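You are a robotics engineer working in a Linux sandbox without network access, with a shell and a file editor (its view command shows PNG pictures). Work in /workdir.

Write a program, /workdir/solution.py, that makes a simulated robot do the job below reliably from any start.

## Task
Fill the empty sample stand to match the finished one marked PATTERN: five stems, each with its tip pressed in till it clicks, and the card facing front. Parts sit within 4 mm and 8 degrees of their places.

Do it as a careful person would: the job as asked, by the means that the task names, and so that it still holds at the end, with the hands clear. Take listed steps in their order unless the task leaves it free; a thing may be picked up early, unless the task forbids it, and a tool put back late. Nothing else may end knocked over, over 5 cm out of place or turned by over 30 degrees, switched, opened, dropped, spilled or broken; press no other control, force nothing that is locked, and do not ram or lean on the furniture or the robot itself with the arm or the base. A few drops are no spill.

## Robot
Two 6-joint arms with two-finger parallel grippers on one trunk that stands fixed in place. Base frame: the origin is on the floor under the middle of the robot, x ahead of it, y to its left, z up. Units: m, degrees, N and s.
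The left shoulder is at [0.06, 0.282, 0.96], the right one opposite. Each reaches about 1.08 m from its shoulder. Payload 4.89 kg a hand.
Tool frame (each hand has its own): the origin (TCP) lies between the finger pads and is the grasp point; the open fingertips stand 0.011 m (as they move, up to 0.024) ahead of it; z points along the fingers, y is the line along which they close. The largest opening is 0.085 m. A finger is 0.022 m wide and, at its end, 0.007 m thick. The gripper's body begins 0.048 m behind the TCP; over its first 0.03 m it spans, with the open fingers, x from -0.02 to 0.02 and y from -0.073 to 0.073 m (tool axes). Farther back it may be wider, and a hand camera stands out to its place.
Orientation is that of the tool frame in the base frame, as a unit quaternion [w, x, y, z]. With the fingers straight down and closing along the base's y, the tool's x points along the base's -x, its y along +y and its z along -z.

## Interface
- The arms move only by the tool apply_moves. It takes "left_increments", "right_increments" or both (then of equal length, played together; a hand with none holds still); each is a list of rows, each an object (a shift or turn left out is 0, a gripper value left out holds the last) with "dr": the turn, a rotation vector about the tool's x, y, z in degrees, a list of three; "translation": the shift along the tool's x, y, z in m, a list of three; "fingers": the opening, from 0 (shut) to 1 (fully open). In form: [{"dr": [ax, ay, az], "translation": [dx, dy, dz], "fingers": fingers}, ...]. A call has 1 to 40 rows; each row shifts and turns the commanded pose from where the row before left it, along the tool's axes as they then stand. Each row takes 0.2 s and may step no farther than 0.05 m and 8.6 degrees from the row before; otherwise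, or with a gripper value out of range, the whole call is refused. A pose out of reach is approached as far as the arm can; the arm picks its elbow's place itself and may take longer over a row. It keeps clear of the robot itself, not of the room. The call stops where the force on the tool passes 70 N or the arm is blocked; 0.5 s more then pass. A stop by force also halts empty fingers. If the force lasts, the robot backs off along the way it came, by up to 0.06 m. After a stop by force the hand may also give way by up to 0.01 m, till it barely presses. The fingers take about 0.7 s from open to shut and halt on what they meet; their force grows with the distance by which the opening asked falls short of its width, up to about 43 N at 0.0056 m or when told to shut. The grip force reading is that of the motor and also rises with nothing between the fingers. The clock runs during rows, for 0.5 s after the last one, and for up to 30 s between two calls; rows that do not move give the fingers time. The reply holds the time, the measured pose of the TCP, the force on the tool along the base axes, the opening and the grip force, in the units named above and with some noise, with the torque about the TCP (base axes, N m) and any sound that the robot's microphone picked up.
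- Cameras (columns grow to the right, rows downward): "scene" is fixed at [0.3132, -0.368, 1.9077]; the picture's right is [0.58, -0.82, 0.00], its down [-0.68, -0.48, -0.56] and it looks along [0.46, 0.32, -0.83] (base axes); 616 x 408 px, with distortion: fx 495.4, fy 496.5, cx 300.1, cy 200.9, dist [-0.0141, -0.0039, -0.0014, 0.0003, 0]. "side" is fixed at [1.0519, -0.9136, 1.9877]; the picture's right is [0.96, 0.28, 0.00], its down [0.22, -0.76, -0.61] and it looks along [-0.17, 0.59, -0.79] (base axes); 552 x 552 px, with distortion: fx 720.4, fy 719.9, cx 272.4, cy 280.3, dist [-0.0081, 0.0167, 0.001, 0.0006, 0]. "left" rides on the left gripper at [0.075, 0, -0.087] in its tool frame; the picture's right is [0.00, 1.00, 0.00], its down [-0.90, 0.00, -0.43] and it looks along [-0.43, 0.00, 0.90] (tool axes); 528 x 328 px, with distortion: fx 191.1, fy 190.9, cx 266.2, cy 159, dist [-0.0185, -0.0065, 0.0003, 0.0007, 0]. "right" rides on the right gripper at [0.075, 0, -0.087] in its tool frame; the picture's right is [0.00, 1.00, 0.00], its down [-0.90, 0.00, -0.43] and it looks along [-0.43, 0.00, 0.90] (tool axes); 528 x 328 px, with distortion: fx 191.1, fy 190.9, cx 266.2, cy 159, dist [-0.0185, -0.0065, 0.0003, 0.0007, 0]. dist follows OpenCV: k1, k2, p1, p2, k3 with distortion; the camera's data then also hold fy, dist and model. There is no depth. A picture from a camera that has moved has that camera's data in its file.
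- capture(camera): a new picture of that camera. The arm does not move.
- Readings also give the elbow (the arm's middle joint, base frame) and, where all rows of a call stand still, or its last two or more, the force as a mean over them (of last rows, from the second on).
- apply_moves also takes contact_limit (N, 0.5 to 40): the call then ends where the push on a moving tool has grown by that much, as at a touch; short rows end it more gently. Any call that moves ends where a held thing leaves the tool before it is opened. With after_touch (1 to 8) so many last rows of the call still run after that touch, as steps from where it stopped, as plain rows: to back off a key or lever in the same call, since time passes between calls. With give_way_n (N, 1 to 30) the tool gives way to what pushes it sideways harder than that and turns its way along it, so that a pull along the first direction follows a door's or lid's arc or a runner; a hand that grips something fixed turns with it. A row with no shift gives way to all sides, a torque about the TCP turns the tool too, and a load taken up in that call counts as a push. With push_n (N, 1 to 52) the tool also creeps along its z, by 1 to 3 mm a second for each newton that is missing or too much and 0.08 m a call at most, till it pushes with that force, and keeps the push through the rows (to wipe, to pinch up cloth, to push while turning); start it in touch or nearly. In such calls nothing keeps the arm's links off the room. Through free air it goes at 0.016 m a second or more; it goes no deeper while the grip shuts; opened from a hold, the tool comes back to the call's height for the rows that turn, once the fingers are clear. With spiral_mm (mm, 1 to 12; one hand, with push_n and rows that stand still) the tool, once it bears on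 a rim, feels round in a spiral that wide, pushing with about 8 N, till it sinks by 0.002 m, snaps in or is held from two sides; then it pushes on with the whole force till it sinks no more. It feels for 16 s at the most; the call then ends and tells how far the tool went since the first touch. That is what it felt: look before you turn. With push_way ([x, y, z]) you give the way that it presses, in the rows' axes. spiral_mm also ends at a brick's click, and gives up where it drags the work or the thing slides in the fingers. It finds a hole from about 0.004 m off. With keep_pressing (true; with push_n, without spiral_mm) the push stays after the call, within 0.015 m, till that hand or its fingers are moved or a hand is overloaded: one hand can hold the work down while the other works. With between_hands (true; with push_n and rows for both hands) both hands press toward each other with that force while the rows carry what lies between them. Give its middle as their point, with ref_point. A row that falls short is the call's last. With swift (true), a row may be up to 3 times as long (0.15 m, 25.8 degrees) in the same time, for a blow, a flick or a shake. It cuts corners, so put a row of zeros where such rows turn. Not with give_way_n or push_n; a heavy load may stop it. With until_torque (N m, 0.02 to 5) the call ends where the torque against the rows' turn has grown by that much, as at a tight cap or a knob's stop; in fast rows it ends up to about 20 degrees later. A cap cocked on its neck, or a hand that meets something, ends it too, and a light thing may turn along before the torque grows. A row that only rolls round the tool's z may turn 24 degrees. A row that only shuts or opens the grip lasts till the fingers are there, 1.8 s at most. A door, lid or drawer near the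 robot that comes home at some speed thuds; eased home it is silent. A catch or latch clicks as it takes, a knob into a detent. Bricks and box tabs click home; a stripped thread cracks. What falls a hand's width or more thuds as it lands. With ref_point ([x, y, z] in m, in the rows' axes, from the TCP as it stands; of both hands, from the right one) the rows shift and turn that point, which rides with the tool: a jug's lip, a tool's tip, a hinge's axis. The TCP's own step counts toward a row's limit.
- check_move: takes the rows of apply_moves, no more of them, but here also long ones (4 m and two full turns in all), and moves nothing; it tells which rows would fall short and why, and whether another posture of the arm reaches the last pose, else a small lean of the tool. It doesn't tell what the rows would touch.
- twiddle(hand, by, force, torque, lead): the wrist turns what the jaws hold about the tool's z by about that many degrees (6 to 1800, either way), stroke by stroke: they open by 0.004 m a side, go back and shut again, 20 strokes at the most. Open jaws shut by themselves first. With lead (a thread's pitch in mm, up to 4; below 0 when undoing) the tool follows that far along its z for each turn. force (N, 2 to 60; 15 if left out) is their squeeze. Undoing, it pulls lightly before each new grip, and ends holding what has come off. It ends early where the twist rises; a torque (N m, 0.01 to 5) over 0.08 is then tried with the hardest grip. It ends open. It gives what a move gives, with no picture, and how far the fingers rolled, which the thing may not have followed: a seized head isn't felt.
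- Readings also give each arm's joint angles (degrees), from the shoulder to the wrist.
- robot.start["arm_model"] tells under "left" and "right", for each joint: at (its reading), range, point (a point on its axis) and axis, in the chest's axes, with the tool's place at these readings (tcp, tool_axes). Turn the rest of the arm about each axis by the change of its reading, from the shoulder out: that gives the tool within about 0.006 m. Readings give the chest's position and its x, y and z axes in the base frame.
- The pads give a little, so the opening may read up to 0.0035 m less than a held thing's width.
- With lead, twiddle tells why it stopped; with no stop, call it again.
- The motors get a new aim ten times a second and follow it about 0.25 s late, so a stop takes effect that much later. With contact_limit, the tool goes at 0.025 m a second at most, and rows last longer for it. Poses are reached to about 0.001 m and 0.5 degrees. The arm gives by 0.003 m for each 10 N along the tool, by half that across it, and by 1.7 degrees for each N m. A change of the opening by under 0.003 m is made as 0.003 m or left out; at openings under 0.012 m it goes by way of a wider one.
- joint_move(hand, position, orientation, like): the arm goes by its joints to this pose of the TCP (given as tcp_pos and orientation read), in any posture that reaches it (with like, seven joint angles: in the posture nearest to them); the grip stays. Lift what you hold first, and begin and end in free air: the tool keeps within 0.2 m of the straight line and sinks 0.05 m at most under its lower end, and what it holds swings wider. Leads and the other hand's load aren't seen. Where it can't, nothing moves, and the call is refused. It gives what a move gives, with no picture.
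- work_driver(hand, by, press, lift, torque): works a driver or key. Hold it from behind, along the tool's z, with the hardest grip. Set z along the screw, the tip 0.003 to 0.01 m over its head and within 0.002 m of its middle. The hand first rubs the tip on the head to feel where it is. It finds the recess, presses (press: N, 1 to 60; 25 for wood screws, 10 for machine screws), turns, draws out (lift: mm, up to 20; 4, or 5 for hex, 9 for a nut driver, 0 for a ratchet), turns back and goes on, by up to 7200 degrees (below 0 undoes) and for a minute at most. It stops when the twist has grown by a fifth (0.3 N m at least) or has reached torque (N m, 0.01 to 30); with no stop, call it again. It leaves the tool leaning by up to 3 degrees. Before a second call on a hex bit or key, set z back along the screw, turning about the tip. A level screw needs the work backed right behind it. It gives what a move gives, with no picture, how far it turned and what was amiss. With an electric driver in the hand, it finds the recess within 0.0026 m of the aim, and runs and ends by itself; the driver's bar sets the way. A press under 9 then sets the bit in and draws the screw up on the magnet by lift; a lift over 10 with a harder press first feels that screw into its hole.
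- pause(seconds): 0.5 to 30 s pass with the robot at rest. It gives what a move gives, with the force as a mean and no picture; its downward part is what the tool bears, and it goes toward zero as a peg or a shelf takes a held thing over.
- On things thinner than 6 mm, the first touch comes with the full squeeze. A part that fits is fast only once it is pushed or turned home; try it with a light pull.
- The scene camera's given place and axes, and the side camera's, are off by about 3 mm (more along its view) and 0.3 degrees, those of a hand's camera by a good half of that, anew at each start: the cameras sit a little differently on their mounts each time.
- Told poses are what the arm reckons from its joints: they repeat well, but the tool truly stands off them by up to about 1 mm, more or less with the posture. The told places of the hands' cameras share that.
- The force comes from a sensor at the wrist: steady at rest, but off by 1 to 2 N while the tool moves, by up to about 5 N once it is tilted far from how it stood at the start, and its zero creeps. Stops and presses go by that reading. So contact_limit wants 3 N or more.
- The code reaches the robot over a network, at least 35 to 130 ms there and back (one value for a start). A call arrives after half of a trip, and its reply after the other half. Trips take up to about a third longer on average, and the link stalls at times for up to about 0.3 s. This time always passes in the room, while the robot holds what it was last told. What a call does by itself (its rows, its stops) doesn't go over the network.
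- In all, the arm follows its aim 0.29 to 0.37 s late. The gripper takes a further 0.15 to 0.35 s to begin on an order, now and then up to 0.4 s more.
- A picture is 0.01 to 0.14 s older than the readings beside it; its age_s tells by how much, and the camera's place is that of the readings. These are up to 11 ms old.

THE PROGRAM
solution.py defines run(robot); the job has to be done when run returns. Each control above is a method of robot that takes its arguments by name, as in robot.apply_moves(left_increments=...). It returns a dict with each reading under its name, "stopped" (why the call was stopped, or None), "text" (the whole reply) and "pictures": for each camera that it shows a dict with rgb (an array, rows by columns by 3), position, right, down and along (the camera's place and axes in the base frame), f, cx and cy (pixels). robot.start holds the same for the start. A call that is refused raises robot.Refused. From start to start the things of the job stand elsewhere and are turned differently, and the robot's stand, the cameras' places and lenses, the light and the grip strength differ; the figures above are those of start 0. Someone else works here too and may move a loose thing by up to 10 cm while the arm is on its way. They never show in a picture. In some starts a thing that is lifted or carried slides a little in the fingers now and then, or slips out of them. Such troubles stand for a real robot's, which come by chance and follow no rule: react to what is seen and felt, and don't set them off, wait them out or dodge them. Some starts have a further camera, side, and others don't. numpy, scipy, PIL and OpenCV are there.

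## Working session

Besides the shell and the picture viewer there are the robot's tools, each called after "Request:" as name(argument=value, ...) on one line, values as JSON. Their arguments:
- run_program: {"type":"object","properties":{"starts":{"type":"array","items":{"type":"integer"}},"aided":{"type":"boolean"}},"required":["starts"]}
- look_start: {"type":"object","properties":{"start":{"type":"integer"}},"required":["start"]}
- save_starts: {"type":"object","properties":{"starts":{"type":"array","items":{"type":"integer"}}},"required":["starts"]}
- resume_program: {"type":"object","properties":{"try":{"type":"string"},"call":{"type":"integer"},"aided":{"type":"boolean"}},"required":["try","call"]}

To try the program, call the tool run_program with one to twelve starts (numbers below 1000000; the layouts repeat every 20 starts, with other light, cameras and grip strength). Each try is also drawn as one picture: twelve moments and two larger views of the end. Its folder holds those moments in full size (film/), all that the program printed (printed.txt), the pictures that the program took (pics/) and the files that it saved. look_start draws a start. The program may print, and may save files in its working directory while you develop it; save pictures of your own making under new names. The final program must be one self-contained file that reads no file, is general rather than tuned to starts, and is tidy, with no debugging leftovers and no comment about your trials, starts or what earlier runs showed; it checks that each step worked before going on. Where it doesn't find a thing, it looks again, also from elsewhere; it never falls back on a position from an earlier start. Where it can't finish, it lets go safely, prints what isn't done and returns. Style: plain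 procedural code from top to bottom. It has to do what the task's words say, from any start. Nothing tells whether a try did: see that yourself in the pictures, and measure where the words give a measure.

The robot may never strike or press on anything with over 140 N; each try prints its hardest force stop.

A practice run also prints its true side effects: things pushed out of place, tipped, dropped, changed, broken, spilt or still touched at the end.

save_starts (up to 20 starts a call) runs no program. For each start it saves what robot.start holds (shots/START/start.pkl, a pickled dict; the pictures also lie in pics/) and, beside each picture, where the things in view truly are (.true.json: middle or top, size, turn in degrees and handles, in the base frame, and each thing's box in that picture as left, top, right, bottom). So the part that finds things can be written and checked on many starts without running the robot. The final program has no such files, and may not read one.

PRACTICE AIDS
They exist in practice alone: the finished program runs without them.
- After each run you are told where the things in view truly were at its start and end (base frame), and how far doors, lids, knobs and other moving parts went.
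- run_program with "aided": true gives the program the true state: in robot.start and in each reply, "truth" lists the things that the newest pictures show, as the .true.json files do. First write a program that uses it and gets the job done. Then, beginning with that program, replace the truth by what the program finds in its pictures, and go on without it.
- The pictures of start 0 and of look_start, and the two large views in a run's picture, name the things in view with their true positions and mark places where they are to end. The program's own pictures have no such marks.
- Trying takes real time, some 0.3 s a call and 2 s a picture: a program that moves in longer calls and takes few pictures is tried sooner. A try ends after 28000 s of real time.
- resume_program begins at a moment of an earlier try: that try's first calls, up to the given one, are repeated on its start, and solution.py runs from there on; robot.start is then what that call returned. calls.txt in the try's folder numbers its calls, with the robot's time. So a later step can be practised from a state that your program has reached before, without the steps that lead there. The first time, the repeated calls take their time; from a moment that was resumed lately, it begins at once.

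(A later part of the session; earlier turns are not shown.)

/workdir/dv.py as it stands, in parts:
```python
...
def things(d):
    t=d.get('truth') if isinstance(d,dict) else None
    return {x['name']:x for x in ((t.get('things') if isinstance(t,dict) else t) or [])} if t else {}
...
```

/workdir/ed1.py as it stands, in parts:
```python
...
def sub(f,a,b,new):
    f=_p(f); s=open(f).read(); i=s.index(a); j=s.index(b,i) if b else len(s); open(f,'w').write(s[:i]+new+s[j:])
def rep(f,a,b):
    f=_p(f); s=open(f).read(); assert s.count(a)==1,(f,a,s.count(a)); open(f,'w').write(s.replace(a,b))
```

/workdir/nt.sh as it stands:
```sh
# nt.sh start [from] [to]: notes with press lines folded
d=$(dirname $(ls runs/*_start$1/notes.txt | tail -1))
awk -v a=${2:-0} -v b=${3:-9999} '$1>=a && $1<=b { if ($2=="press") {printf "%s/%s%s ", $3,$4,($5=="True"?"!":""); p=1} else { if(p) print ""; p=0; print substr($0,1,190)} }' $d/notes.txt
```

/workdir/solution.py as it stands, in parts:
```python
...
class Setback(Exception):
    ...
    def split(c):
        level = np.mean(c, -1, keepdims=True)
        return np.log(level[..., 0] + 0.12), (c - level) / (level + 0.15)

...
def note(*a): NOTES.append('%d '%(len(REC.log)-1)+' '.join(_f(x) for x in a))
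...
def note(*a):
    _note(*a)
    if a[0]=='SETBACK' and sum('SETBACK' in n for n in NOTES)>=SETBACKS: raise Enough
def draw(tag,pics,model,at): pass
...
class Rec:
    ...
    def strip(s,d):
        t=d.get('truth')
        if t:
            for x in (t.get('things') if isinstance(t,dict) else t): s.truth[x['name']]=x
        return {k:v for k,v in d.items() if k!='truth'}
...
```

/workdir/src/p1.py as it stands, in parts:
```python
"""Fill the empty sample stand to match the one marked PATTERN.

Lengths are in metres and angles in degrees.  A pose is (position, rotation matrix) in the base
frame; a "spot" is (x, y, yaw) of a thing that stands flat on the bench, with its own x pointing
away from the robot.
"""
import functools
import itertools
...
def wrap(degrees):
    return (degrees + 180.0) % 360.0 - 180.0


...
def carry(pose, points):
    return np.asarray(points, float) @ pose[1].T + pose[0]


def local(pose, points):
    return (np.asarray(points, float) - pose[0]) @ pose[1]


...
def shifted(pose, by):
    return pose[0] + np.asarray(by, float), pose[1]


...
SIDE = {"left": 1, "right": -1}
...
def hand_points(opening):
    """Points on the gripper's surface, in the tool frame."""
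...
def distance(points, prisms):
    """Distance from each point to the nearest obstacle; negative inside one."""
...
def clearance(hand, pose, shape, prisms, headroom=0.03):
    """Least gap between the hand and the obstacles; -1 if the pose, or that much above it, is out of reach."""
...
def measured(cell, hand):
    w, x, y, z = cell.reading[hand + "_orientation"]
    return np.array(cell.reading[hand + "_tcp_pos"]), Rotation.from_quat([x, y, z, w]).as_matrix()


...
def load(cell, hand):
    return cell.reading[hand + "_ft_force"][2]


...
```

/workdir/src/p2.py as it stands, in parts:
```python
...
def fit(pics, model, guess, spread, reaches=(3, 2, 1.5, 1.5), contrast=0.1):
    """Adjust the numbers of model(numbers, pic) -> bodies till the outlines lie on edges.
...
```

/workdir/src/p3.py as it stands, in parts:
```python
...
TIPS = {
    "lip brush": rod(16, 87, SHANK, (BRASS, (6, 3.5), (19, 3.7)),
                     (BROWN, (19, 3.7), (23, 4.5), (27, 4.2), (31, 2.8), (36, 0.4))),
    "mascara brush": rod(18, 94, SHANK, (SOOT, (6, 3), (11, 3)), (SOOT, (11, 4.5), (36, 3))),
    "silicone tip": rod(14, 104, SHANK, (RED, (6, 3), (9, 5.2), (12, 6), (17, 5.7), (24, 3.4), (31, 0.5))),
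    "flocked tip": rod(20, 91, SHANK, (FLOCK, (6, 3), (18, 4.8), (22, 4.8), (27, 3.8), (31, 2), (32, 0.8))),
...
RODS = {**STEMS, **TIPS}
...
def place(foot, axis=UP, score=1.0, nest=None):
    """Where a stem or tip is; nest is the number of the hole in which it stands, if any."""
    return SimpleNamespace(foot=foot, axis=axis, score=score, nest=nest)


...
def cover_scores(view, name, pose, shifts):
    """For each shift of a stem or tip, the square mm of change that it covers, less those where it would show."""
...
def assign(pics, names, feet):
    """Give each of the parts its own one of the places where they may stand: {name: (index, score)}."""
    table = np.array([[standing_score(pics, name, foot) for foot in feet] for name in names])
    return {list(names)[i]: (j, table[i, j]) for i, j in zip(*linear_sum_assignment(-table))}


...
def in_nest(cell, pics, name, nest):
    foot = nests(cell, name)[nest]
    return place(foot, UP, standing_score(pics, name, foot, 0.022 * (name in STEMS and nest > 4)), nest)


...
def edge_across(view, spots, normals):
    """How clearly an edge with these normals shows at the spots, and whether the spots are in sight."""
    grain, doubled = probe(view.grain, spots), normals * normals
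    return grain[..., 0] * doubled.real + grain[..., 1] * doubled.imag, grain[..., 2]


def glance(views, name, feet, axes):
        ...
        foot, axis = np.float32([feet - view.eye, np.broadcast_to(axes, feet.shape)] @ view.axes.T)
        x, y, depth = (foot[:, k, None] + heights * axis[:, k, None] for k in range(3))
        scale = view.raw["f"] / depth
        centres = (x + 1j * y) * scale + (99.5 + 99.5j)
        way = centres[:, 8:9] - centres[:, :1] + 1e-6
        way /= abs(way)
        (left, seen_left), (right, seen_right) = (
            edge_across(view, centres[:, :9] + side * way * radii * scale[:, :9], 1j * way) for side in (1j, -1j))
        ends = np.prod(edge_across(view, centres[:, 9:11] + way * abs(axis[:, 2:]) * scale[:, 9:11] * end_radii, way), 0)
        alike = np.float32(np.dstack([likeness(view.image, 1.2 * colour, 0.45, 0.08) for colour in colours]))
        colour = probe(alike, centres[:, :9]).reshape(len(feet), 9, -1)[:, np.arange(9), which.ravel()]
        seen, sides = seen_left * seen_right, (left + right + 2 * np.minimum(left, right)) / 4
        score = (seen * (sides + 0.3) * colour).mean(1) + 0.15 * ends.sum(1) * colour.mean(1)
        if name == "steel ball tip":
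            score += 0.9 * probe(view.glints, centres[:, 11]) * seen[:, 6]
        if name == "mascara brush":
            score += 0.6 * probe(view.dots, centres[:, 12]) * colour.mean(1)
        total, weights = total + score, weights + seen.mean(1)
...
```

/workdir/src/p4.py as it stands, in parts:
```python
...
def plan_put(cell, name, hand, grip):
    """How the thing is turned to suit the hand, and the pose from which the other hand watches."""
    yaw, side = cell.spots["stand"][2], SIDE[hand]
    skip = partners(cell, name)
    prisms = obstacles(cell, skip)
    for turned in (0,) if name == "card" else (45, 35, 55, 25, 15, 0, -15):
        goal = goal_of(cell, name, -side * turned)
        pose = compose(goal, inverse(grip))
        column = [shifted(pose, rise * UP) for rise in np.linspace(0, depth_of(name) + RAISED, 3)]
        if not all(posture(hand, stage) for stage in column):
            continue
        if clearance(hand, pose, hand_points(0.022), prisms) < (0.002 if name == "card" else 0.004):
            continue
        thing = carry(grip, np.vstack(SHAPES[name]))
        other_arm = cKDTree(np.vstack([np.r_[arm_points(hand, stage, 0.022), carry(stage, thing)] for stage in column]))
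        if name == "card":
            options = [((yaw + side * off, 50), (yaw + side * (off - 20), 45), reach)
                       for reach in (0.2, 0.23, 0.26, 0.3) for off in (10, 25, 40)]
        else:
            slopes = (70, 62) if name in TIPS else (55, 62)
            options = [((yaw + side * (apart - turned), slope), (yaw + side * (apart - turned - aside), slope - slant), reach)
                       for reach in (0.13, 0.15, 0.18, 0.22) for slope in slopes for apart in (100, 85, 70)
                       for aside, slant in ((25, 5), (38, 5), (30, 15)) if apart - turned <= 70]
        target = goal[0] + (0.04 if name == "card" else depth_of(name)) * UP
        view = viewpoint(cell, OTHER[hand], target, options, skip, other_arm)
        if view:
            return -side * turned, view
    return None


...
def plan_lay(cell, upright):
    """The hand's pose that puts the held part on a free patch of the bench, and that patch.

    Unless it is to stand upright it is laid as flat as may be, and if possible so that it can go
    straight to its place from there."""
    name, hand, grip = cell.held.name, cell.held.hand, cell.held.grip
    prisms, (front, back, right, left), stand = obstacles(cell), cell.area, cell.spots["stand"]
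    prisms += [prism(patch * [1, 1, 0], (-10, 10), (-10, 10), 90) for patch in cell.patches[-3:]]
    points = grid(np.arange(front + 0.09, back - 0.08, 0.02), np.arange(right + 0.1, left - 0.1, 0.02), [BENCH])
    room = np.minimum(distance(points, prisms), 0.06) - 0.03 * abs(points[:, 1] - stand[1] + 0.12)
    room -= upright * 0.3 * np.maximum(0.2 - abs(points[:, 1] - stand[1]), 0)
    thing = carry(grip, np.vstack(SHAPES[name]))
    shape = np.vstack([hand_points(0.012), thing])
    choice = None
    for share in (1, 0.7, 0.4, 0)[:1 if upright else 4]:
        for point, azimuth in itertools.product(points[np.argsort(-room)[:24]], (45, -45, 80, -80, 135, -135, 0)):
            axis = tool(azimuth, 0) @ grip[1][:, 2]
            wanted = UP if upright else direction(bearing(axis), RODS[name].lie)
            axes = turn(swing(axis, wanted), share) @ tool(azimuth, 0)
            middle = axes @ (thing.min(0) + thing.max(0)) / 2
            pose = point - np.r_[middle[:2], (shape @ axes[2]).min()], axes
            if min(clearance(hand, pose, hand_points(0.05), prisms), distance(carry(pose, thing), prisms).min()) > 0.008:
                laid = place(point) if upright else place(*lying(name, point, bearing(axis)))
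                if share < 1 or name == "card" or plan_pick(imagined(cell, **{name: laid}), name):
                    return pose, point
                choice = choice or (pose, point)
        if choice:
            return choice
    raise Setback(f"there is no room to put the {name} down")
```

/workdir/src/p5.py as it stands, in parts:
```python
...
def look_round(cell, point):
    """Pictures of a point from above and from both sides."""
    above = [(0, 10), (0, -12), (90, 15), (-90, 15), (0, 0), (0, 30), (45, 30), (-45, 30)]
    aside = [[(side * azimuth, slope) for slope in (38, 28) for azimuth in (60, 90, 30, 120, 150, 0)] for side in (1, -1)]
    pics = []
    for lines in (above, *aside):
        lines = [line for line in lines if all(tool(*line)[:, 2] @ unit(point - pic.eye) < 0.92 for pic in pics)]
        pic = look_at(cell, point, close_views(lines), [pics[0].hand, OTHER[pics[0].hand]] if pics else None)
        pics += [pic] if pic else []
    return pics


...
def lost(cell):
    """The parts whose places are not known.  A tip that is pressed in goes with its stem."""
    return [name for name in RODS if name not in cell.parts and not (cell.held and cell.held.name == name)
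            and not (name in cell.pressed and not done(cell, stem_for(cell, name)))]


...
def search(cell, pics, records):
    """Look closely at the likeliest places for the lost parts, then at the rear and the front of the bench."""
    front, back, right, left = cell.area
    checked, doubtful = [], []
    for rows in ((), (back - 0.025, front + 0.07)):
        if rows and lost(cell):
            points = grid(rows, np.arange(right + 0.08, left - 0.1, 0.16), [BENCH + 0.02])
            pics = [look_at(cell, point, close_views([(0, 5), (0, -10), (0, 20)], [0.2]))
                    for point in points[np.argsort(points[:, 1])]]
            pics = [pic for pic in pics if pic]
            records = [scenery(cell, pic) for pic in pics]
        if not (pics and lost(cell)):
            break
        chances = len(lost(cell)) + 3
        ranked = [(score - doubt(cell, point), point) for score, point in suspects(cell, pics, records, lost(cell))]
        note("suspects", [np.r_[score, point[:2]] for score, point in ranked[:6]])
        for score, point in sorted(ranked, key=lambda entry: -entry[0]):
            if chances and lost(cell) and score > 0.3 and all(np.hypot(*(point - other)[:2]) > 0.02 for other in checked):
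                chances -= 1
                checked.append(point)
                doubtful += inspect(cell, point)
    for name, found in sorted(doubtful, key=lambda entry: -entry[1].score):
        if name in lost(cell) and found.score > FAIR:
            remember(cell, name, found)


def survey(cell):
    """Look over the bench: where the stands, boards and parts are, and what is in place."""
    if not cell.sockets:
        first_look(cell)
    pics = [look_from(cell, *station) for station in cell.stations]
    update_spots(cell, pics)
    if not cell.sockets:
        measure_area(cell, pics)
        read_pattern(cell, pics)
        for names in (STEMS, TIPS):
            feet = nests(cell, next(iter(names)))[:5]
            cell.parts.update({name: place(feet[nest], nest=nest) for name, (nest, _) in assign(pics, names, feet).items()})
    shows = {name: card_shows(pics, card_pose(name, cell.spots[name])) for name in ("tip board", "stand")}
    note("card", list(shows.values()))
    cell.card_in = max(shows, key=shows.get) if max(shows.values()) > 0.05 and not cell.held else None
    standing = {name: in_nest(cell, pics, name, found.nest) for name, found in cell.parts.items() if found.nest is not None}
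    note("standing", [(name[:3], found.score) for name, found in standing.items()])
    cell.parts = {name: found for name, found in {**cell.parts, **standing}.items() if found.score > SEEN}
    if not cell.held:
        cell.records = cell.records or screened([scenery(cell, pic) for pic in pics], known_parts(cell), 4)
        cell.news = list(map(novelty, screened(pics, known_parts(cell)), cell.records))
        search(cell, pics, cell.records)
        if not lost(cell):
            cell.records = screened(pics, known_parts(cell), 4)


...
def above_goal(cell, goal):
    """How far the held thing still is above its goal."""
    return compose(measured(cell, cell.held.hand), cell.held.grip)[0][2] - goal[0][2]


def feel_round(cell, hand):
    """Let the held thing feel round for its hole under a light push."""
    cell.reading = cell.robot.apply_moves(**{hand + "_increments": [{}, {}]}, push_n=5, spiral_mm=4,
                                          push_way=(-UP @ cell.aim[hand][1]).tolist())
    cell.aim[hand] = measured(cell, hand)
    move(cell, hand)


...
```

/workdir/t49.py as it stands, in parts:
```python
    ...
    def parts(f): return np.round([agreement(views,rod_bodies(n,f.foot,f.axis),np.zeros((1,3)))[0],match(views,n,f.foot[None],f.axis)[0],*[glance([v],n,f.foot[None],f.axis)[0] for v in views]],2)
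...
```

```bash
cd /workdir; sed -n 361,710p src/p5.py
```

```text
        bodies = rod_bodies(stem, goal[0] - TIP_SEAT, UP)
    else:
        base = cell.card_to if name == "card" else "stand"
        cell.spots[base], score = fit_spot(cell, pics, base, cell.spots[base], 0.004)
        goal, spread = goal_of(cell, name, turned), (0.2, 0.2, 0.5)
        bodies = bodies_of(cell, base, cell.spots[base])
        if name in STEMS:
            bodies = [holes(cell, "stand", lathe((18.8, 9.9), at=SOCKETS[cell.sockets[stem], :2] * 1000))
                      for stem in STEMS if not done(cell, stem) and abs(cell.sockets[stem] - cell.sockets[name]) < 2]
    bodies = [local(goal, body) for body in bodies]

    def model(numbers, pic):
        return [carry(nudged(goal, numbers), body) + numbers[6:] * (pic is pics[1]) for body in bodies]

    numbers, support = fit(pics, model, np.zeros(9), (0.002, 0.002, 0.001, *spread, 0.001, 0.001, 0.001),
                           (3, 2, 1.5, 1.5), 0.04)
    note("goal", name, score, support, numbers[:3] * 1000, numbers[3:6], numbers[6:] * 1000)
    draw("goal", pics, lambda pic: model(numbers, pic), goal[0])
    if score < 0.15:
        raise Setback(f"the place for the {name} is no longer where it was")
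    return (goal[0] + numbers[:3], turn(UP, numbers[5]) @ goal[1]), numbers[6:]


def sight_held(cell, own, others):
    """Measure the held thing's pose in the hand.  Returns how far that moves its foot.

    own are the holding hand's pictures, others the changes that the watching hand sees."""
    name, planned, pads_centre = cell.held.name, cell.held.planned, np.array([0, 0, 0.019])
    steps = span(0.016, 0.0016) if name == "card" else span(0.009, 0.001)
    shifts, trials = grid(steps, [0], steps), []
    for angle in span(40, 4) if name == "card" else span(24, 8):
        swung = turn([0, 1, 0], angle)
        trial = pads_centre + swung @ (planned[0] - pads_centre), swung @ planned[1]
        scores = -0.012 * min(abs(angle), 24) - 0.25 * ((shifts / steps[-1]) ** 2).sum(1)
        for views, weight in ((own, 1), (others, 0.5)):
            for view in views:
                pose, moves = compose(view.holder, trial), shifts @ view.holder[1].T
                scores += weight * edge_scores([view], [carry(pose, body) for body in SHAPES[name]], moves) / len(views)
                if views is others and name == "card":
                    scores += 2 * card_borders(view, pose, moves) / len(views)
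                elif views is others:
                    scores += 0.6 * np.tanh(cover_scores(view, name, pose, moves) / (40 if name in TIPS else 200)) / len(views)
        trials.append((scores.max(), angle, shifted(trial, shifts[scores.argmax()])))
    score, angle, trial = max(trials)
    if score < (0.7 if name in STEMS else 0.35):
        note("held", name, score)
        raise Setback(f"the {name} no longer shows between the fingers as it was taken")

    def grip_for(numbers):
        return compose(trial, (numbers[:3], turn(numbers[3:])))

    def model(numbers, view):
        return [carry(compose(view.holder, grip_for(numbers)), body) for body in SHAPES[name]]

    spread = (0.001, 0.001, 0.001, 2, 0.1, 0.1) if name == "card" else (0.001, 0.001, 0.001, 4, 2, 0.01)
    numbers, support = fit(own + others, model, np.zeros(6), spread, (2.5, 2, 1.5, 1.5))
    old, cell.held.grip = cell.held.grip, grip_for(numbers)
    note("held", name, score, angle, support, local(planned, cell.held.grip[0]) * 1000,
         Rotation.from_matrix(planned[1].T @ cell.held.grip[1]).as_rotvec(degrees=True))
    draw("held", [own[-1], others[-1]], lambda view: model(numbers, view), carry(own[-1].holder, cell.held.grip[0]))
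    return np.linalg.norm(cell.held.grip[0] - old[0])


def over_goal(cell, goal, gap):
    """The hand's pose that holds the thing so far above the mouth of its goal."""
    return compose(shifted(goal, (depth_of(cell.held.name) + gap) * UP), inverse(cell.held.grip))


def hold_over(cell, goal, gap):
    name, hand, pose = cell.held.name, cell.held.hand, over_goal(cell, goal, gap)
    if clearance(hand, pose, hand_points(0.01), obstacles(cell, partners(cell, name)), 0) < 0:
        raise Setback(f"the {name} has turned too far in the fingers")
    move(cell, hand, within_reach(hand, shifted(pose, 0.004 * UP)), pose, step=0.015, rest=2)


def line_up(cell, turned):
    """Measure the goal while the hand is raised, then the held thing as it comes down.  Returns the goal."""
    name, hand = cell.held.name, cell.held.hand
    first, empty = take(cell, hand), take(cell, OTHER[hand])
    goal, register = sight_goal(cell, [first, empty], turned)
    first.holder = empty.holder = first.pose
    own, others = [first], []
    if name == "card":
        sight_held(cell, own, [empty])
    stem = rod_bodies(stem_for(cell, name), goal[0] - TIP_SEAT, UP) if name in TIPS else []
    for gap in (0.016, 0.008, 0.012, 0.008):
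        hold_over(cell, goal, gap)
        near, far = take(cell, hand), take(cell, OTHER[hand])
        near.holder = far.holder = near.pose
        far.eye = far.eye - register
        side = np.sign(local(near.pose, far.eye)[1])
        finger = [body for body in finger_bodies(near.pose, opening(cell, hand))
                  if side * local(near.pose, body)[:, 1].mean() > -0.002]
        own += screened([near], stem)
        others += screened([far if name == "card" else changes(far, empty)], stem + finger)
        if sight_held(cell, own, others) < 0.0006 and len(others) > 1:
            break
    return goal


def above_goal(cell, goal):
    """How far the held thing still is above its goal."""
    return compose(measured(cell, cell.held.hand), cell.held.grip)[0][2] - goal[0][2]


def feel_round(cell, hand):
    """Let the held thing feel round for its hole under a light push."""
    cell.reading = cell.robot.apply_moves(**{hand + "_increments": [{}, {}]}, push_n=5, spiral_mm=4,
                                          push_way=(-UP @ cell.aim[hand][1]).tolist())
    cell.aim[hand] = measured(cell, hand)
    move(cell, hand)


def lower_in(cell, goal):
    """Lower the held stem or card.  Tells whether it went "in", stood on the "rim" or met "air"."""
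    hand = cell.held.hand
    touched = feel_down(cell, hand, above_goal(cell, goal) + 0.006)
    note("lower", touched, above_goal(cell, goal) * 1000)
    if touched and cell.held.name in STEMS and above_goal(cell, goal) > 0.0055:
        before = measured(cell, hand)[0]
        feel_round(cell, hand)
        note("spiral", cell.reading["stopped"], above_goal(cell, goal) * 1000, (measured(cell, hand)[0] - before) * 1000)
    return "air" if not touched else "in" if above_goal(cell, goal) < 0.0055 else "rim"


def press_down(cell, free):
    """Press the held tip a small step down.  Returns how hard it pushes."""
    hand = cell.held.hand
    move(cell, hand, shifted(cell.aim[hand], -0.0012 * UP), rest=2)
    return load(cell, hand) - free


def press_home(cell, goal, free):
    """Press on a tip that is in its bore till it clicks; where it binds, rock it about the bore's mouth.

    Returns False if it has lost its footing.  Only a tip that has clicked counts as pressed."""
    name, hand = cell.held.name, cell.held.hand
    mouth, lowest = goal[0] + depth_of(name) * UP, above_goal(cell, goal) - 0.007
    across = unit(cell.aim[hand][1][:, 1] * [1, 1, 0])
    along = np.cross(across, UP)
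    for rock in (6 * across, -12 * across, 6 * (across + along), -12 * along, 6 * along):
        push = load(cell, hand) - free
        while not cell.clicked and push < 14 and above_goal(cell, goal) > lowest:
            push = press_down(cell, free)
            note("press", push, above_goal(cell, goal) * 1000, cell.clicked)
        if cell.clicked or push < 5:
            break
        position, axes = cell.aim[hand]
        move(cell, hand, *((mouth + turn(rock, part) @ (position - mouth), turn(rock, part) @ axes)
                           for part in (1 / 3, 2 / 3, 1)), rest=2)
        note("rock", rock, load(cell, hand) - free, above_goal(cell, goal) * 1000, cell.clicked)
    if cell.clicked:
        cell.pressed.add(name)
    rise(cell, hand, max(0.0006 * push - 0.001, 0.001))
    return cell.clicked or push > 5


def press_in(cell, goal):
    """Press the held tip down in small steps.  Tells whether it went "in", stood on the "rim" or met "air".

    A shank that has found the bore sinks as the push grows; one that stands on the rim does not
    sink, and one that slides off the rim loses its push."""
    hand, met, cell.clicked = cell.held.hand, None, False
    free = load(cell, hand)
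    feel_down(cell, hand, max(above_goal(cell, goal) - 0.005, 0))
    for _ in range(24):
        push, left = press_down(cell, free), above_goal(cell, goal)
        note("press", push, left * 1000, cell.clicked)
        if met is None and push > 2:
            met = left
        if cell.clicked or (left < -0.002 if met is None else push > 8 or met - left > 0.007):
            break
    if not cell.clicked and (met is None or met < 0.0016 or push < 5):
        return "air"
    if not cell.clicked and met - left < 0.0012:
        return "rim"
    return "in" if press_home(cell, goal, free) else "air"


def feel_for(cell, goal, untried):
    """Try the likeliest of the OFFSETS round the goal in turn.  Returns True once the held thing is in.

    The weights in "untried" are lowered for the offsets that prove wrong."""
    name, hand = cell.held.name, cell.held.hand
    apart = np.linalg.norm(OFFSETS[:, None] - OFFSETS, axis=-1)
    scatter = (0.0015, 0.0018, 1) if name == "card" else (0.002, 0.0012, 1)
    likely = (1 + ((OFFSETS / scatter) ** 2).sum(1)) ** -2.0
    for _ in range(6):
        best = np.argmax((apart < 0.001) @ (likely * untried))
        hold_over(cell, shifted(goal, goal[1] @ OFFSETS[best]), 0.004)
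        note("peck", OFFSETS[best, :2] * 1000)
        outcome = press_in(cell, goal) if name in TIPS else lower_in(cell, goal)
        if outcome == "in":
            return True
        untried[apart[best] < (0.0037 if outcome == "air" else 0.001)] *= 0.03
        rise(cell, hand, depth_of(name) + 0.007 - min(above_goal(cell, goal), depth_of(name)))
    return False


def leave_in(cell, goal):
    """Let go of the held thing at its goal."""
    name = cell.held.name
    release(cell)
    if name == "card":
        cell.card_in = cell.card_to
    else:
        nest = 5 + cell.sockets[name]
        remember(cell, name, place(goal[0] + PROUD * (name in TIPS and name not in cell.pressed), nest=nest))
    if name in TIPS and name not in cell.pressed:
        raise Setback(f"the {name} has not clicked")


def put(cell):
    name, hand = cell.held.name, cell.held.hand
    plan = plan_put(cell, name, hand, cell.held.grip)
    if plan is None:
        raise Setback(f"the {name} can't be brought to its place as it is held")
    turned, view = plan
    park(cell, OTHER[hand])
    aside = -0.07 * heading(cell.spots["stand"][2]) * (name != "card")
    if not travel(cell, hand, over_goal(cell, goal_of(cell, name, turned), RAISED), None, aside, obstacles(cell)):
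        raise Setback(f"the {hand} hand fell short of its goal")
    travel(cell, OTHER[hand], view, WATCH_OPENING)
    untried = np.ones(len(OFFSETS))
    for _ in range(2):
        goal, untried = line_up(cell, turned), np.sqrt(untried)
        if feel_for(cell, goal, untried):
            leave_in(cell, goal)
            park(cell, OTHER[hand])
            return
        hold_over(cell, goal, RAISED)
    raise Setback(f"the {name} would not go in")


# ---------------------------------------------------------------- the job

MOST_TRIES = 9


def strayed(cell, name):
    """Whether a part lies on the stand."""
    return (name in cell.parts and name not in cell.pressed and lies(cell.parts[name])
            and distance(middle_of(name, cell.parts[name])[None] * [1, 1, 0],
                         [prism(cell.spots["stand"], *STAND_BOXES[0])])[0] < 0.005)


def unfinished(cell):
    """What is still to do, in order: what is loose on the stand, stems, tips, card."""
    order = sorted(RODS, key=lambda name: (not at_goal(cell, name), not strayed(cell, name), name in TIPS,
                                           cell.sockets.get(name, 0)))
    return [name for name in [*order, "card"] if not done(cell, name)]


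def ready(cell, name):
    if name == "card":
        return cell.card_in == "tip board"
    return name in cell.parts and (name in STEMS or done(cell, stem_for(cell, name)))


def make_room(cell, name):
    """Stand the stems that hem in a part on the bench."""
    for stem in in_the_way(cell, name):
        plan = approach(cell, stem, plan_pick)
        if plan:
            cell.tries[name] += 0.5
            pick(cell, stem, plan)
            set_down(cell, upright=True)
            inspect(cell, middle_of(name, forget(cell, name)) - 0.005 * UP)
        if name not in cell.parts:
            raise Setback(f"the {name} is no longer where it was")


def fit_in(cell, name):
    """Bring a thing to its place, or else to a handier place on the bench."""
    plan = approach(cell, name, plan_pick) if ready(cell, name) else None
    if plan and name in TIPS and at_goal(cell, name):
        free, cell.clicked = grasp(cell, name, plan), False
        press_home(cell, goal_of(cell, name), free)
        leave_in(cell, goal_of(cell, name))
    elif plan:
        pick(cell, name, plan)
        put(cell)
    elif name in RODS and (strayed(cell, name) or ready(cell, name) and lies(cell.parts[name])):
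        if strayed(cell, name):
            make_room(cell, name)
        plan = approach(cell, name, plan_rescue)
        if plan:
            pick(cell, name, plan)
            set_down(cell)


def work(cell, stuck):
    """Take on the first thing that can be done; the card waits for the rest unless the job is stuck.

    Returns False if there was nothing."""
    left, before = unfinished(cell), dict(cell.tries)
    for name in sorted(left, key=lambda name: (name == "card", cell.tries[name] > 3)):
        if cell.tries[name] < MOST_TRIES and (name != "card" or stuck or len(left) == 1):
            fit_in(cell, name)
        if cell.tries != before:
            return True
    return False


def withdraw(cell):
    for hand in sorted(SIDE, key=lambda hand: -cell.aim[hand][0][2]):
        park(cell, hand)


def retry_card(cell):
    """Try the stand again with the held card; every other time, give it back to its board for a new grip."""
    cell.tries["card"] += 1
    cell.card_to = "tip board" if cell.tries["card"] % 2 else "stand"
    put(cell)


def run(robot):
    cell = SimpleNamespace(robot=robot, reading=robot.start, aim={}, mounts={}, lens_shift={}, white={}, held=None,
                           clicked=False, setbacks=0, area=(0.70, 0.77, -0.45, 0.45), spots={}, parts={},
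                           sockets={}, stations=[], records=[], news=[], misses=[], patches=[], pressed=set(), card_in="tip board",
                           card_to="stand", tries=dict.fromkeys([*RODS, "card"], 0))
    for hand in SIDE:
        pose, raw = measured(cell, hand), robot.start["pictures"][hand]
        cell.aim[hand], cell.lens_shift[hand], cell.white[hand] = pose, np.zeros(3), np.float32([200] * 3)
        cell.mounts[hand] = local(pose, raw["position"]), np.array([raw["right"], raw["down"], raw["along"]]) @ pose[1]
    idle = 0
    for rounds_left in range(40, 0, -1):
        try:
            if cell.held and (cell.held.name in RODS or cell.tries["card"] >= MOST_TRIES or rounds_left < 5):
                set_down(cell, upright=cell.held.name == "card")
            withdraw(cell)
            survey(cell)
            if cell.held:
                retry_card(cell)
            elif not unfinished(cell) or idle == 3 or rounds_left < 5:
                withdraw(cell)
                break
            idle, cell.card_to = idle + 1, "stand"
            while work(cell, stuck=idle > 1):
                idle = 0
        except (Setback, robot.Refused) as trouble:
            idle, cell.setbacks = 0, cell.setbacks + 1
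            print("Setback:", trouble)
            note("SETBACK", trouble)
    print("Not done: " + ", ".join(unfinished(cell)) if unfinished(cell) else "The stand matches the pattern.")
```

```bash
cd /workdir; cat ok.py; ls runs | tail -30; ls runs/042_start284; sh nt.sh 284 0 2000 | tail -22; sh nt.sh 285 0 2000 | tail -22
```

```text
# end state of aided runs against the pattern
from rp import *
PAIRS=[('pink sample stem','mascara brush',.824),('white sample stem','silicone tip',.821),('blue sample stem','large flocked tip',.822),('gold sample stem','steel ball tip',.819),('green sample stem','lip brush',.824)]
for d in sorted(glob.glob(f'runs/{sys.argv[1]}_start*')):
    if not os.path.exists(d+'/log.pkl'): print(d,'no log'); continue
    L=pickle.load(open(d+'/log.pkl','rb')); T={}; F={}
    for n,k,r in L:
        if isinstance(r,dict):
            for a,t in things(r).items(): T[a]=t; F.setdefault(a,t)
    s=T['empty sample stand']; a=np.radians(s['yaw']+90); R=np.array([[np.cos(a),-np.sin(a)],[np.sin(a),np.cos(a)]]); bad=[]; worst=0; tilt=0
    def chk(n,xy,z):
        global worst,tilt
        t=T[n]; e=np.r_[np.array(t['centre'][:2])-s['centre'][:2]-R@xy,t['centre'][2]-z]*1000; worst=max(worst,np.linalg.norm(e)); tilt=max(tilt,t['tilt'])
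        if np.linalg.norm(e[:2])>(4.5 if 'card' in n else 2.5) or abs(e[2])>1.5 or t['tilt']>7: bad.append((n,e.round(0),t['tilt']))
    for i,(st,tp,z) in enumerate(PAIRS):
        chk(st,[-.014,.042*(2-i)],.785); chk(tp,[-.014,.042*(2-i)],z)
    chk('header card',[.022,0],.813)
    mv=['%s %d'%(n,np.linalg.norm(np.subtract(T[n]['centre'],F[n]['centre']))*1000) for n in('empty sample stand','tip board','stem board','pattern stand') if np.linalg.norm(np.subtract(T[n]['centre'],F[n]['centre']))>0.006]
    N=open(d+'/notes.txt').read(); print(d[5:],'BAD' if bad else 'ok ',len(L),'worst %.1f tilt %d'%(worst,tilt),bad or '',mv or '',[l.split('SETBACK the ')[-1][:28] for l in N.split('\n') if 'SETBACK' in l],'pecks',N.count(' peck '),'rocks',N.count(' rock '))
037_start257
038_start258
038_start259
038_start260
038_start261
038_start262
038_start263
038_start264
038_start265
038_start266
038_start267
039_start268
039_start269
039_start270
039_start271
040_start272
040_start273
040_start288
041_start274
041_start275
042_start276
042_start277
042_start278
042_start279
042_start280
042_start281
042_start282
042_start283
042_start284
042_start285
calls.txt
film
film.png
log.pkl
notes.txt
pics
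printed.txt
solution.py
392 fits 3 [[mas 1.6]] mascara brush [0.778 0.038 0.754] [-0.721 0.690 -0.070] None
395 sight mascara brush 1.9 [0.300 -0.920 -0.000]
398 pick mascara brush right False 0.171
399 width 8.8
400 lift -0.900 8.8
401 lift -0.500 8.8
402 lift -0.600 8.8
402 level [34 33 32 31 30 31 34 37 37 38 39 40 39 38 39 42 45 48 52 56 60 64 67 90 107 107]
406 goal mascara brush 0.516 0.690 [-0.001 -0.167 0.849] [-0.159 -0.300 0.000] [-1.3 -0.013 -0.298]
409 held mascara brush 1.2 0 0.812 [-0.850 1.3 -2.3] [3.3 -1.3 -0.000]
412 held mascara brush 1.2 0 0.746 [-1.1 1.3 -2.3] [3.4 -1.0 -0.000]
413 peck [0.000 0.000]
3.3/5.0 4.1/4.7 5.1/4.1 6.5/3.8 6.5/2.8 8.0/2.4 8.7/2.3 9.9/1.5 7.9/-1.1! 
444 found pattern [0.914 0.313 -3.0] 1.9
444 spot pattern [0.914 0.309 -3.0] 0 0.662
444 found stand [0.872 0.023 -3.0] 0.545
444 spot stand [0.876 0.028 -3.5] 0 0.558
444 spot tip board [0.865 -0.232 0.372] 0 0.450
444 spot stem board [0.772 0.295 -1.3] 0 0.901
444 card [0.005 0.362]
444 standing [[pin 0.630] [whi 0.733] [blu 0.777] [gol 0.583] [gre 0.623] [sil 0.776] [flo 0.702] [ste 0.459] [lip 0.595] [mas 0.345]]
445 END real 498.2 cpu 59.7 sim 909.7
439 lower True 9.5
441 peck [1.6 0.000]
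442 lower True 10.0
444 peck [-1.6 -2.0]
445 lower True 8.3
449 goal card 0.776 0.951 [-0.179 -0.257 -1.5] [0.087 0.024 -0.065] [2.1 -0.896 -1.9]
449 held card 2.3 4 0.660 [0.074 -1.0 -2.6] [-2.8 -0.045 0.000]
452 held card 2.0 4 0.797 [-1.1 -1.0 -1.3] [-3.3 0.575 0.148]
455 held card 2.1 4 0.866 [-1.1 -1.4 -1.7] [-3.0 0.598 0.112]
456 peck [-1.2 2.0]
457 lower True 13.8
459 peck [1.2 2.0]
460 lower True 1.9
480 found pattern [0.911 0.176 -9.0] 2.0
480 spot pattern [0.911 0.172 -7.4] 0 0.757
480 found stand [0.862 -0.131 3.0] 0.514
480 spot stand [0.866 -0.125 3.7] 0 0.608
480 spot tip board [0.862 -0.381 -0.032] 0 0.336
480 spot stem board [0.752 0.112 14.1] 0 0.869
480 card [0.005 0.112]
480 standing [[pin 0.659] [whi 0.634] [blu 0.766] [gol 0.548] [gre 0.522] [mas 0.510] [sil 0.773] [flo 0.772] [ste 0.616] [lip 0.601]]
481 END real 556.8 cpu 66.9 sim 995.7
```

```bash
cd /workdir; cat > t100.py <<'E'
# card's end offsets over aided runs
from rp import *
rows=[]
for d in sorted(glob.glob('runs/0[34][0-9]_start*')):
    if d<'runs/033' or not os.path.exists(d+'/log.pkl'): continue
    L=pickle.load(open(d+'/log.pkl','rb')); T={}
    for n,k,r in L:
        if isinstance(r,dict):
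            for a,t in things(r).items(): T[a]=t
    if 'header card' not in T: continue
    s=T['empty sample stand']; a=np.radians(s['yaw']+90); R=np.array([[np.cos(a),-np.sin(a)],[np.sin(a),np.cos(a)]])
    t=T['header card']; e=np.r_[(np.array(t['centre'][:2])-s['centre'][:2])@R-[.022,0],t['centre'][2]-.813]*1000
    if np.linalg.norm(e)<20: print(d[5:],e.round(1),'%.1f'%np.linalg.norm(e),t['tilt'],round(wrap(t['yaw']-s['yaw']),1) if 0 else round((t['yaw']-s['yaw']+180)%360-180,1))
print(t); print({k:v for k,v in T.items() if 'card' in k})
E
export OMP_NUM_THREADS=1 OPENBLAS_NUM_THREADS=1; python3 t100.py
```

```text
033_start189 [2.2 0.1 0. ] 2.2 2 0.0
033_start190 [0.1 0.8 0. ] 0.8 1 0.0
033_start192 [-2.8 -0.3  0. ] 2.8 5 0.0
033_start194 [-0.4  0.5  0. ] 0.7 0 0.0
033_start195 [0.2 0.9 0. ] 0.9 0 0.0
033_start196 [-2.7  1.1  0. ] 2.9 5 0.0
034_start208 [2.2 0.5 0. ] 2.2 2 0.0
034_start209 [ 0.1 -0.3  0. ] 0.3 0 0.0
034_start210 [0.1 0.8 0. ] 0.8 0 0.0
034_start211 [ 0.6 -0.5  0. ] 0.7 0 0.0
034_start212 [-2.9  0.7  0. ] 3.0 5 0.0
034_start213 [ 1.2 -0.6  0. ] 1.3 2 0.0
034_start215 [ 3.7 -1.6  0. ] 4.0 5 0.0
034_start216 [-2.4 -0.8  0. ] 2.5 3 0.0
034_start217 [3.7 0.2 0. ] 3.7 5 0.0
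035_start224 [ 0.1 -0.5  0. ] 0.5 0 0.0
036_start238 [ 3.3 -1.5  0. ] 3.6 5 0.0
036_start239 [0.1 0.3 0. ] 0.3 0 0.0
036_start240 [1.3 0.4 0. ] 1.4 2 -1.0
036_start241 [-0.   0.4  0. ] 0.4 0 0.0
036_start242 [0.2 1.1 0. ] 1.1 0 0.0
036_start243 [-0.  -0.4  0. ] 0.4 0 0.0
036_start244 [-2.9 -1.   0. ] 3.1 5 0.0
036_start245 [0.1 0.5 0. ] 0.5 0 0.0
036_start246 [-0.9  0.6  0. ] 1.1 0 0.0
036_start247 [ 0.  -0.6  0. ] 0.6 0 0.0
037_start248 [-3.  -0.3  0. ] 3.0 5 0.0
037_start249 [ 0.1 -0.7  0. ] 0.7 0 0.0
037_start250 [ 2.  -0.3  0. ] 2.0 3 0.0
037_start251 [-0.4  0.1  0. ] 0.4 0 0.0
037_start252 [ 0.3 -0.9  0. ] 1.0 0 0.0
037_start253 [ 1.3 -0.5  0. ] 1.4 2 0.0
037_start254 [2.7 0.9 0. ] 2.9 4 0.0
037_start255 [3.3 0.8 0. ] 3.4 5 0.0
037_start256 [-0.2 -0.4  0. ] 0.4 0 0.0
037_start257 [ 0.3 -1.1  0. ] 1.1 0 0.0
038_start258 [-0.4  0.2  0. ] 0.5 0 0.0
038_start259 [0.1 0.3 0. ] 0.3 0 0.0
038_start260 [1.2 0.2 0. ] 1.2 2 0.0
038_start261 [-0.   0.4  0. ] 0.4 0 0.0
038_start262 [ 1. -1.  0.] 1.4 0 0.0
038_start263 [ 3. -1.  0.] 3.2 5 0.0
038_start264 [ 2.1 -0.7  0. ] 2.2 3 0.0
038_start265 [-3.  -0.3  0. ] 3.0 5 0.0
038_start266 [ 0.2 -0.3  0. ] 0.4 0 0.0
038_start267 [3. 1. 0.] 3.2 4 0.0
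039_start268 [1.2 0.2 0. ] 1.2 2 0.0
039_start269 [-1.  -1.2  0. ] 1.6 0 0.0
039_start270 [-4.   0.1  0. ] 4.0 5 0.0
039_start271 [-2.8 -1.4  0. ] 3.1 5 0.0
040_start272 [0.2 0.5 0. ] 0.5 0 0.0
040_start273 [-0.4  0.9  0. ] 1.0 0 0.0
040_start288 [ 4.1 -0.7  0. ] 4.1 5 0.0
041_start274 [ 3.5 -0.3  0. ] 3.5 5 0.0
041_start275 [-0.4 -0.1  0. ] 0.4 0 0.0
042_start276 [ 0.1 -0.2  0. ] 0.3 0 0.0
042_start277 [-0.6 -0.5  0. ] 0.8 0 0.0
042_start278 [-2.6  0.7  0. ] 2.7 5 0.0
042_start279 [ 3.2 -0.8  0. ] 3.3 5 0.0
042_start280 [ 0.2 -0.5  0. ] 0.5 0 0.0
042_start281 [-2.9 -1.   0. ] 3.1 5 0.0
042_start282 [ 1.1 -0.   0. ] 1.1 2 0.0
042_start283 [ 3.  -0.4  0. ] 3.0 5 0.0
042_start284 [4.  0.4 0. ] 4.0 5 0.0
042_start285 [-4.  -0.3  0. ] 4.0 5 0.0
{'name': 'header card', 'centre': [0.885, -0.124, 0.813], 'size': [0.19, 0.002, 0.088], 'yaw': -86.0, 'tilt': 5, 'foot_top_z': [0.769, 0.857]}
{'header card': {'name': 'header card', 'centre': [0.885, -0.124, 0.813], 'size': [0.19, 0.002, 0.088], 'yaw': -86.0, 'tilt': 5, 'foot_top_z': [0.769, 0.857]}}
```

```bash
cd /workdir; rm -rf src_old11; cp -r src src_old11; cat ed1.py; cat > fin.py <<'E'
# builds the final solution.py: the pieces without their note()/draw() statements
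import ast,re
src=''.join(open(f'src/p{i}.py').read() for i in range(1,6)); L=src.split('\n'); drop=set()
def dev(n): return isinstance(n,ast.Expr) and isinstance(n.value,ast.Call) and getattr(n.value.func,'id','') in('note','draw')
for n in ast.walk(ast.parse(src)):
    if dev(n): drop|=set(range(n.lineno-1,n.end_lineno))
out='\n'.join(l for i,l in enumerate(L) if i not in drop)
out=re.sub(r'\n{2,}(# -----)',r'\n\n\n\1',out).rstrip()+'\n'
t=ast.parse(out); open('final.py','w').write(out)
for i,l in enumerate(out.split('\n'),1):
    if len(l)>120 or l!=l.rstrip(): print('LONG',i,len(l),l.strip()[:60])
names={n.id for n in ast.walk(t) if isinstance(n,ast.Name) and isinstance(n.ctx,ast.Load)}
for f in t.body:
    if isinstance(f,ast.FunctionDef):
        if f.name not in names and f.name!='run': print('unused function',f.name)
        ld={n.id for n in ast.walk(f) if isinstance(n,ast.Name) and isinstance(n.ctx,ast.Load)}
        st={n.id for n in ast.walk(f) if isinstance(n,ast.Name) and isinstance(n.ctx,ast.Store)}|{a.arg for n in ast.walk(f) if isinstance(n,ast.arguments) for a in n.args}
        if st-ld-{'_'}: print('unused in',f.name,st-ld-{'_'})
    elif isinstance(f,ast.Assign):
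        for n in ast.walk(f.targets[0]):
            if isinstance(n,ast.Name) and n.id not in names: print('unused const',n.id)
print(len(out.split('\n')),'lines')
E
python3 fin.py
```

```text
import re
def _p(f): return f'/workdir/src/{f}.py' if '.' not in f else f
def sub(f,a,b,new):
    f=_p(f); s=open(f).read(); i=s.index(a); j=s.index(b,i) if b else len(s); open(f,'w').write(s[:i]+new+s[j:])
def rep(f,a,b):
    f=_p(f); s=open(f).read(); assert s.count(a)==1,(f,a,s.count(a)); open(f,'w').write(s.replace(a,b))
LONG 867 121 ends = np.prod(edge_across(view, centres[:, 9:11] + way * ab
LONG 1300 126 options = [((yaw + side * (apart - turned), slope), (yaw + s
LONG 1398 121 if min(clearance(hand, pose, hand_points(0.05), prisms), dis
LONG 1500 122 aside = [[(side * azimuth, slope) for slope in (38, 28) for 
LONG 1570 122 if chances and lost(cell) and score > 0.3 and all(np.hypot(*
LONG 1590 124 cell.parts.update({name: place(feet[nest], nest=nest) for na
LONG 1593 124 standing = {name: in_nest(cell, pics, name, found.nest) for 
LONG 1792 127 scores += 0.6 * np.tanh(cover_scores(view, name, pose, moves
LONG 2060 131 sockets={}, stations=[], records=[], news=[], misses=[], pat
unused in sight_goal {'support'}
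unused in sight_held {'support'}
unused in lower_in {'before'}
2085 lines
```

```bash
cd /workdir; cat > e200.py <<'E'
from ed1 import *
rep('p1','''"""Fill the empty sample stand to match the one marked PATTERN.

Lengths''','''"""Fill the empty sample stand to match the one marked PATTERN.

The hands' cameras survey the bench and read the pattern.  Then one hand puts in the stems, presses the
tips home and sets the card in its slot, while the other hand watches from the side.  Whenever a step
fails, the bench is surveyed afresh and the job goes on from what is seen.

Lengths''')
rep('p3','''        ends = np.prod(edge_across(view, centres[:, 9:11] + way * abs(axis[:, 2:]) * scale[:, 9:11] * end_radii, way), 0)
''','''        rims = centres[:, 9:11] + way * abs(axis[:, 2:]) * scale[:, 9:11] * end_radii
        ends = np.prod(edge_across(view, rims, way), 0)
''')
rep('p4','''            options = [((yaw + side * (apart - turned), slope), (yaw + side * (apart - turned - aside), slope - slant), reach)
                       for reach in (0.13, 0.15, 0.18, 0.22) for slope in slopes for apart in (100, 85, 70)
                       for aside, slant in ((25, 5), (38, 5), (30, 15)) if apart - turned <= 70]
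''','''            offs = [apart - turned for apart in (100, 85, 70) if apart - turned <= 70]
            options = [((yaw + side * off, slope), (yaw + side * (off - aside), slope - slant), reach)
                       for reach in (0.13, 0.15, 0.18, 0.22) for slope in slopes for off in offs
                       for aside, slant in ((25, 5), (38, 5), (30, 15))]
''')
rep('p4','''            if min(clearance(hand, pose, hand_points(0.05), prisms), distance(carry(pose, thing), prisms).min()) > 0.008:
''','''            gap = min(clearance(hand, pose, hand_points(0.05), prisms), distance(carry(pose, thing), prisms).min())
            if gap > 0.008:
''')
rep('p5','''    aside = [[(side * azimuth, slope) for slope in (38, 28) for azimuth in (60, 90, 30, 120, 150, 0)] for side in (1, -1)]
''','''    aside = [[(side * azimuth, slope) for slope in (38, 28) for azimuth in (60, 90, 30, 120, 150, 0)]
             for side in (1, -1)]
''')
rep('p5','''            if chances and lost(cell) and score > 0.3 and all(np.hypot(*(point - other)[:2]) > 0.02 for other in checked):
''','''            fresh = all(np.hypot(*(point - other)[:2]) > 0.02 for other in checked)
            if fresh and chances and lost(cell) and score > 0.3:
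''')
rep('p5','''            cell.parts.update({name: place(feet[nest], nest=nest) for name, (nest, _) in assign(pics, names, feet).items()})
''','''            for name, (nest, _) in assign(pics, names, feet).items():
                cell.parts[name] = place(feet[nest], nest=nest)
''')
rep('p5','''    standing = {name: in_nest(cell, pics, name, found.nest) for name, found in cell.parts.items() if found.nest is not None}
''','''    standing = {name: in_nest(cell, pics, name, found.nest)
                for name, found in cell.parts.items() if found.nest is not None}
''')
rep('p5','''                    scores += 0.6 * np.tanh(cover_scores(view, name, pose, moves) / (40 if name in TIPS else 200)) / len(views)
''','''                    covered = cover_scores(view, name, pose, moves) / (40 if name in TIPS else 200)
                    scores += 0.6 * np.tanh(covered) / len(views)
''')
rep('p5','''    numbers, support = fit(pics, model, np.zeros(9), (0.002, 0.002, 0.001, *spread, 0.001, 0.001, 0.001),
                           (3, 2, 1.5, 1.5), 0.04)
    note("goal", name, score, support,''','''    numbers, _ = fit(pics, model, np.zeros(9), (0.002, 0.002, 0.001, *spread, 0.001, 0.001, 0.001), contrast=0.04)
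    note("goal", name, score, _,''')
rep('p5','''    numbers, support = fit(own + others''','''    numbers, _ = fit(own + others''')
rep('p5','''note("held", name, score, angle, support,''','''note("held", name, score, _,''')
rep('p5','''        trials.append((scores.max(), angle, shifted(trial, shifts[scores.argmax()])))
    score, angle, trial = max(trials)
''','''        trials.append((scores.max(), shifted(trial, shifts[scores.argmax()])))
    score, trial = max(trials, key=lambda entry: entry[0])
''')
rep('p5','''        before = measured(cell, hand)[0]
        feel_round(cell, hand)
        note("spiral", cell.reading["stopped"], above_goal(cell, goal) * 1000, (measured(cell, hand)[0] - before) * 1000)
''','''        feel_round(cell, hand)
        note("spiral", cell.reading["stopped"], above_goal(cell, goal) * 1000)
''')
sub('p5','def run(robot):','    idle = 0\n','''def new_cell(robot):
    """The record of all that is known about the robot and the bench."""
    cell = SimpleNamespace(
        robot=robot, reading=robot.start, aim={},   # the last reply, and each hand's commanded pose
        mounts={}, lens_shift={}, white={},         # each hand camera's place, its correction, the bench's colour
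        area=(0.70, 0.77, -0.45, 0.45),             # bare bench (front, back, right, left); measured in the survey
        spots={}, parts={}, sockets={},             # stands and boards, stems and tips, each part's socket number
        held=None, pressed=set(), clicked=False,    # the thing in the hand, the tips that have clicked
        card_in="tip board", card_to="stand",
        stations=[], records=[], news=[],           # survey poses, their earlier pictures, what has changed since
        misses=[], patches=[],                      # where the fingers found nothing, where parts were set down
        tries=dict.fromkeys([*RODS, "card"], 0), setbacks=0)
    for hand in SIDE:
        pose, raw = measured(cell, hand), robot.start["pictures"][hand]
        axes = np.array([raw["right"], raw["down"], raw["along"]])
        cell.aim[hand], cell.lens_shift[hand], cell.white[hand] = pose, np.zeros(3), np.float32([200] * 3)
        cell.mounts[hand] = local(pose, raw["position"]), axes @ pose[1]
    return cell


def run(robot):
    cell = new_cell(robot)
''')
E
python3 e200.py; python3 fin.py; tail -48 final.py; cat rp.py | head -60
```

```text
2108 lines
def retry_card(cell):
    """Try the stand again with the held card; every other time, give it back to its board for a new grip."""
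    cell.tries["card"] += 1
    cell.card_to = "tip board" if cell.tries["card"] % 2 else "stand"
    put(cell)


def new_cell(robot):
    """The record of all that is known about the robot and the bench."""
    cell = SimpleNamespace(
        robot=robot, reading=robot.start, aim={},   # the last reply, and each hand's commanded pose
        mounts={}, lens_shift={}, white={},         # each hand camera's place, its correction, the bench's colour
        area=(0.70, 0.77, -0.45, 0.45),             # bare bench (front, back, right, left); measured in the survey
        spots={}, parts={}, sockets={},             # stands and boards, stems and tips, each part's socket number
        held=None, pressed=set(), clicked=False,    # the thing in the hand, the tips that have clicked
        card_in="tip board", card_to="stand",
        stations=[], records=[], news=[],           # survey poses, their earlier pictures, what has changed since
        misses=[], patches=[],                      # where the fingers found nothing, where parts were set down
        tries=dict.fromkeys([*RODS, "card"], 0), setbacks=0)
    for hand in SIDE:
        pose, raw = measured(cell, hand), robot.start["pictures"][hand]
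        axes = np.array([raw["right"], raw["down"], raw["along"]])
        cell.aim[hand], cell.lens_shift[hand], cell.white[hand] = pose, np.zeros(3), np.float32([200] * 3)
        cell.mounts[hand] = local(pose, raw["position"]), axes @ pose[1]
    return cell


def run(robot):
    cell = new_cell(robot)
    idle = 0
    for rounds_left in range(40, 0, -1):
        try:
            if cell.held and (cell.held.name in RODS or cell.tries["card"] >= MOST_TRIES or rounds_left < 5):
                set_down(cell, upright=cell.held.name == "card")
            withdraw(cell)
            survey(cell)
            if cell.held:
                retry_card(cell)
            elif not unfinished(cell) or idle == 3 or rounds_left < 5:
                withdraw(cell)
                break
            idle, cell.card_to = idle + 1, "stand"
            while work(cell, stuck=idle > 1):
                idle = 0
        except (Setback, robot.Refused) as trouble:
            idle, cell.setbacks = 0, cell.setbacks + 1
            print("Setback:", trouble)
    print("Not done: " + ", ".join(unfinished(cell)) if unfinished(cell) else "The stand matches the pattern.")
"""replay a logged run offline"""
from dv import *
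import os,sys
np.set_printoptions(precision=3,suppress=True,linewidth=200)
def folder(s):
    return s if isinstance(s,str) and '_' in s and os.path.isdir(s) else os.path.dirname(sorted(glob.glob(f'runs/*_start{s}/notes.txt'))[-1])
def loadlog(s):
    d=folder(s); L=pickle.load(open(d+'/log.pkl','rb'))
    fs=[f for f in sorted(glob.glob(d+'/pics/*.png'),key=lambda f:int(os.path.basename(f).split('_')[0])) if not os.path.basename(f).startswith('000_')]
    i=0
    for n,k,r in L:
        if not isinstance(r,dict): continue
        for c,p in r['pictures'].items():
            if n=='start': f=d+f'/pics/000_{c}.png'
            else: f=fs[i]; i+=1; assert c in f,(f,c)
            p['rgb']=cv2.imread(f)[...,::-1].copy(); p['file']=f
    return L
class Stop(BaseException): pass
class Fake:
    replay=1
    class Refused(Exception): pass
    def __init__(s,L,upto=1e9): s.L=L; s.i=0; s.start=L[0][2]; s.upto=upto
    def __getattr__(s,n):
        def f(**k):
            s.i+=1
            if s.i>=min(len(s.L),s.upto) or s.L[s.i][0]!=n or set(s.L[s.i][1])!=set(k): print('replay stops at',s.i); raise Stop
            if isinstance(s.L[s.i][2],str): raise s.Refused(s.L[s.i][2])
            return s.L[s.i][2]
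        return f
def replay(s,upto=1e9,code=None,patch=None):
    G={}; exec(compile(code or open(folder(s)+'/solution.py').read(),'sol','exec'),G); G['LIMIT']=1e9; S=G['SKETCH']
    def dr(tag,pics,model,at):
        for p in pics:
            im=draw(G,p,model(p),scale=4); big=cv2.resize(p.mask,None,fx=4,fy=4,interpolation=cv2.INTER_NEAREST)
            im[...,2]=np.where(big>0.5,im[...,2],np.maximum(im[...,2],70))
            S.append((len(G['REC'].log)-1,tag,crop(G,p,im,at+0.008*G['UP'],40,4)))
    G['draw']=dr
    if patch: patch(G)
    try: G['run'](Fake(loadlog(s),upto))
    except Stop: pass
    return G
def show(G,sel=lambda i,t:True,cols=4,n=16):
    S=[x for x in G['SKETCH'] if sel(x[0],x[1])][:n]
    sheet([x[2][::-1,::-1] for x in S],cols,'v/a.png',1,['%d %s'%x[:2] for x in S])
```

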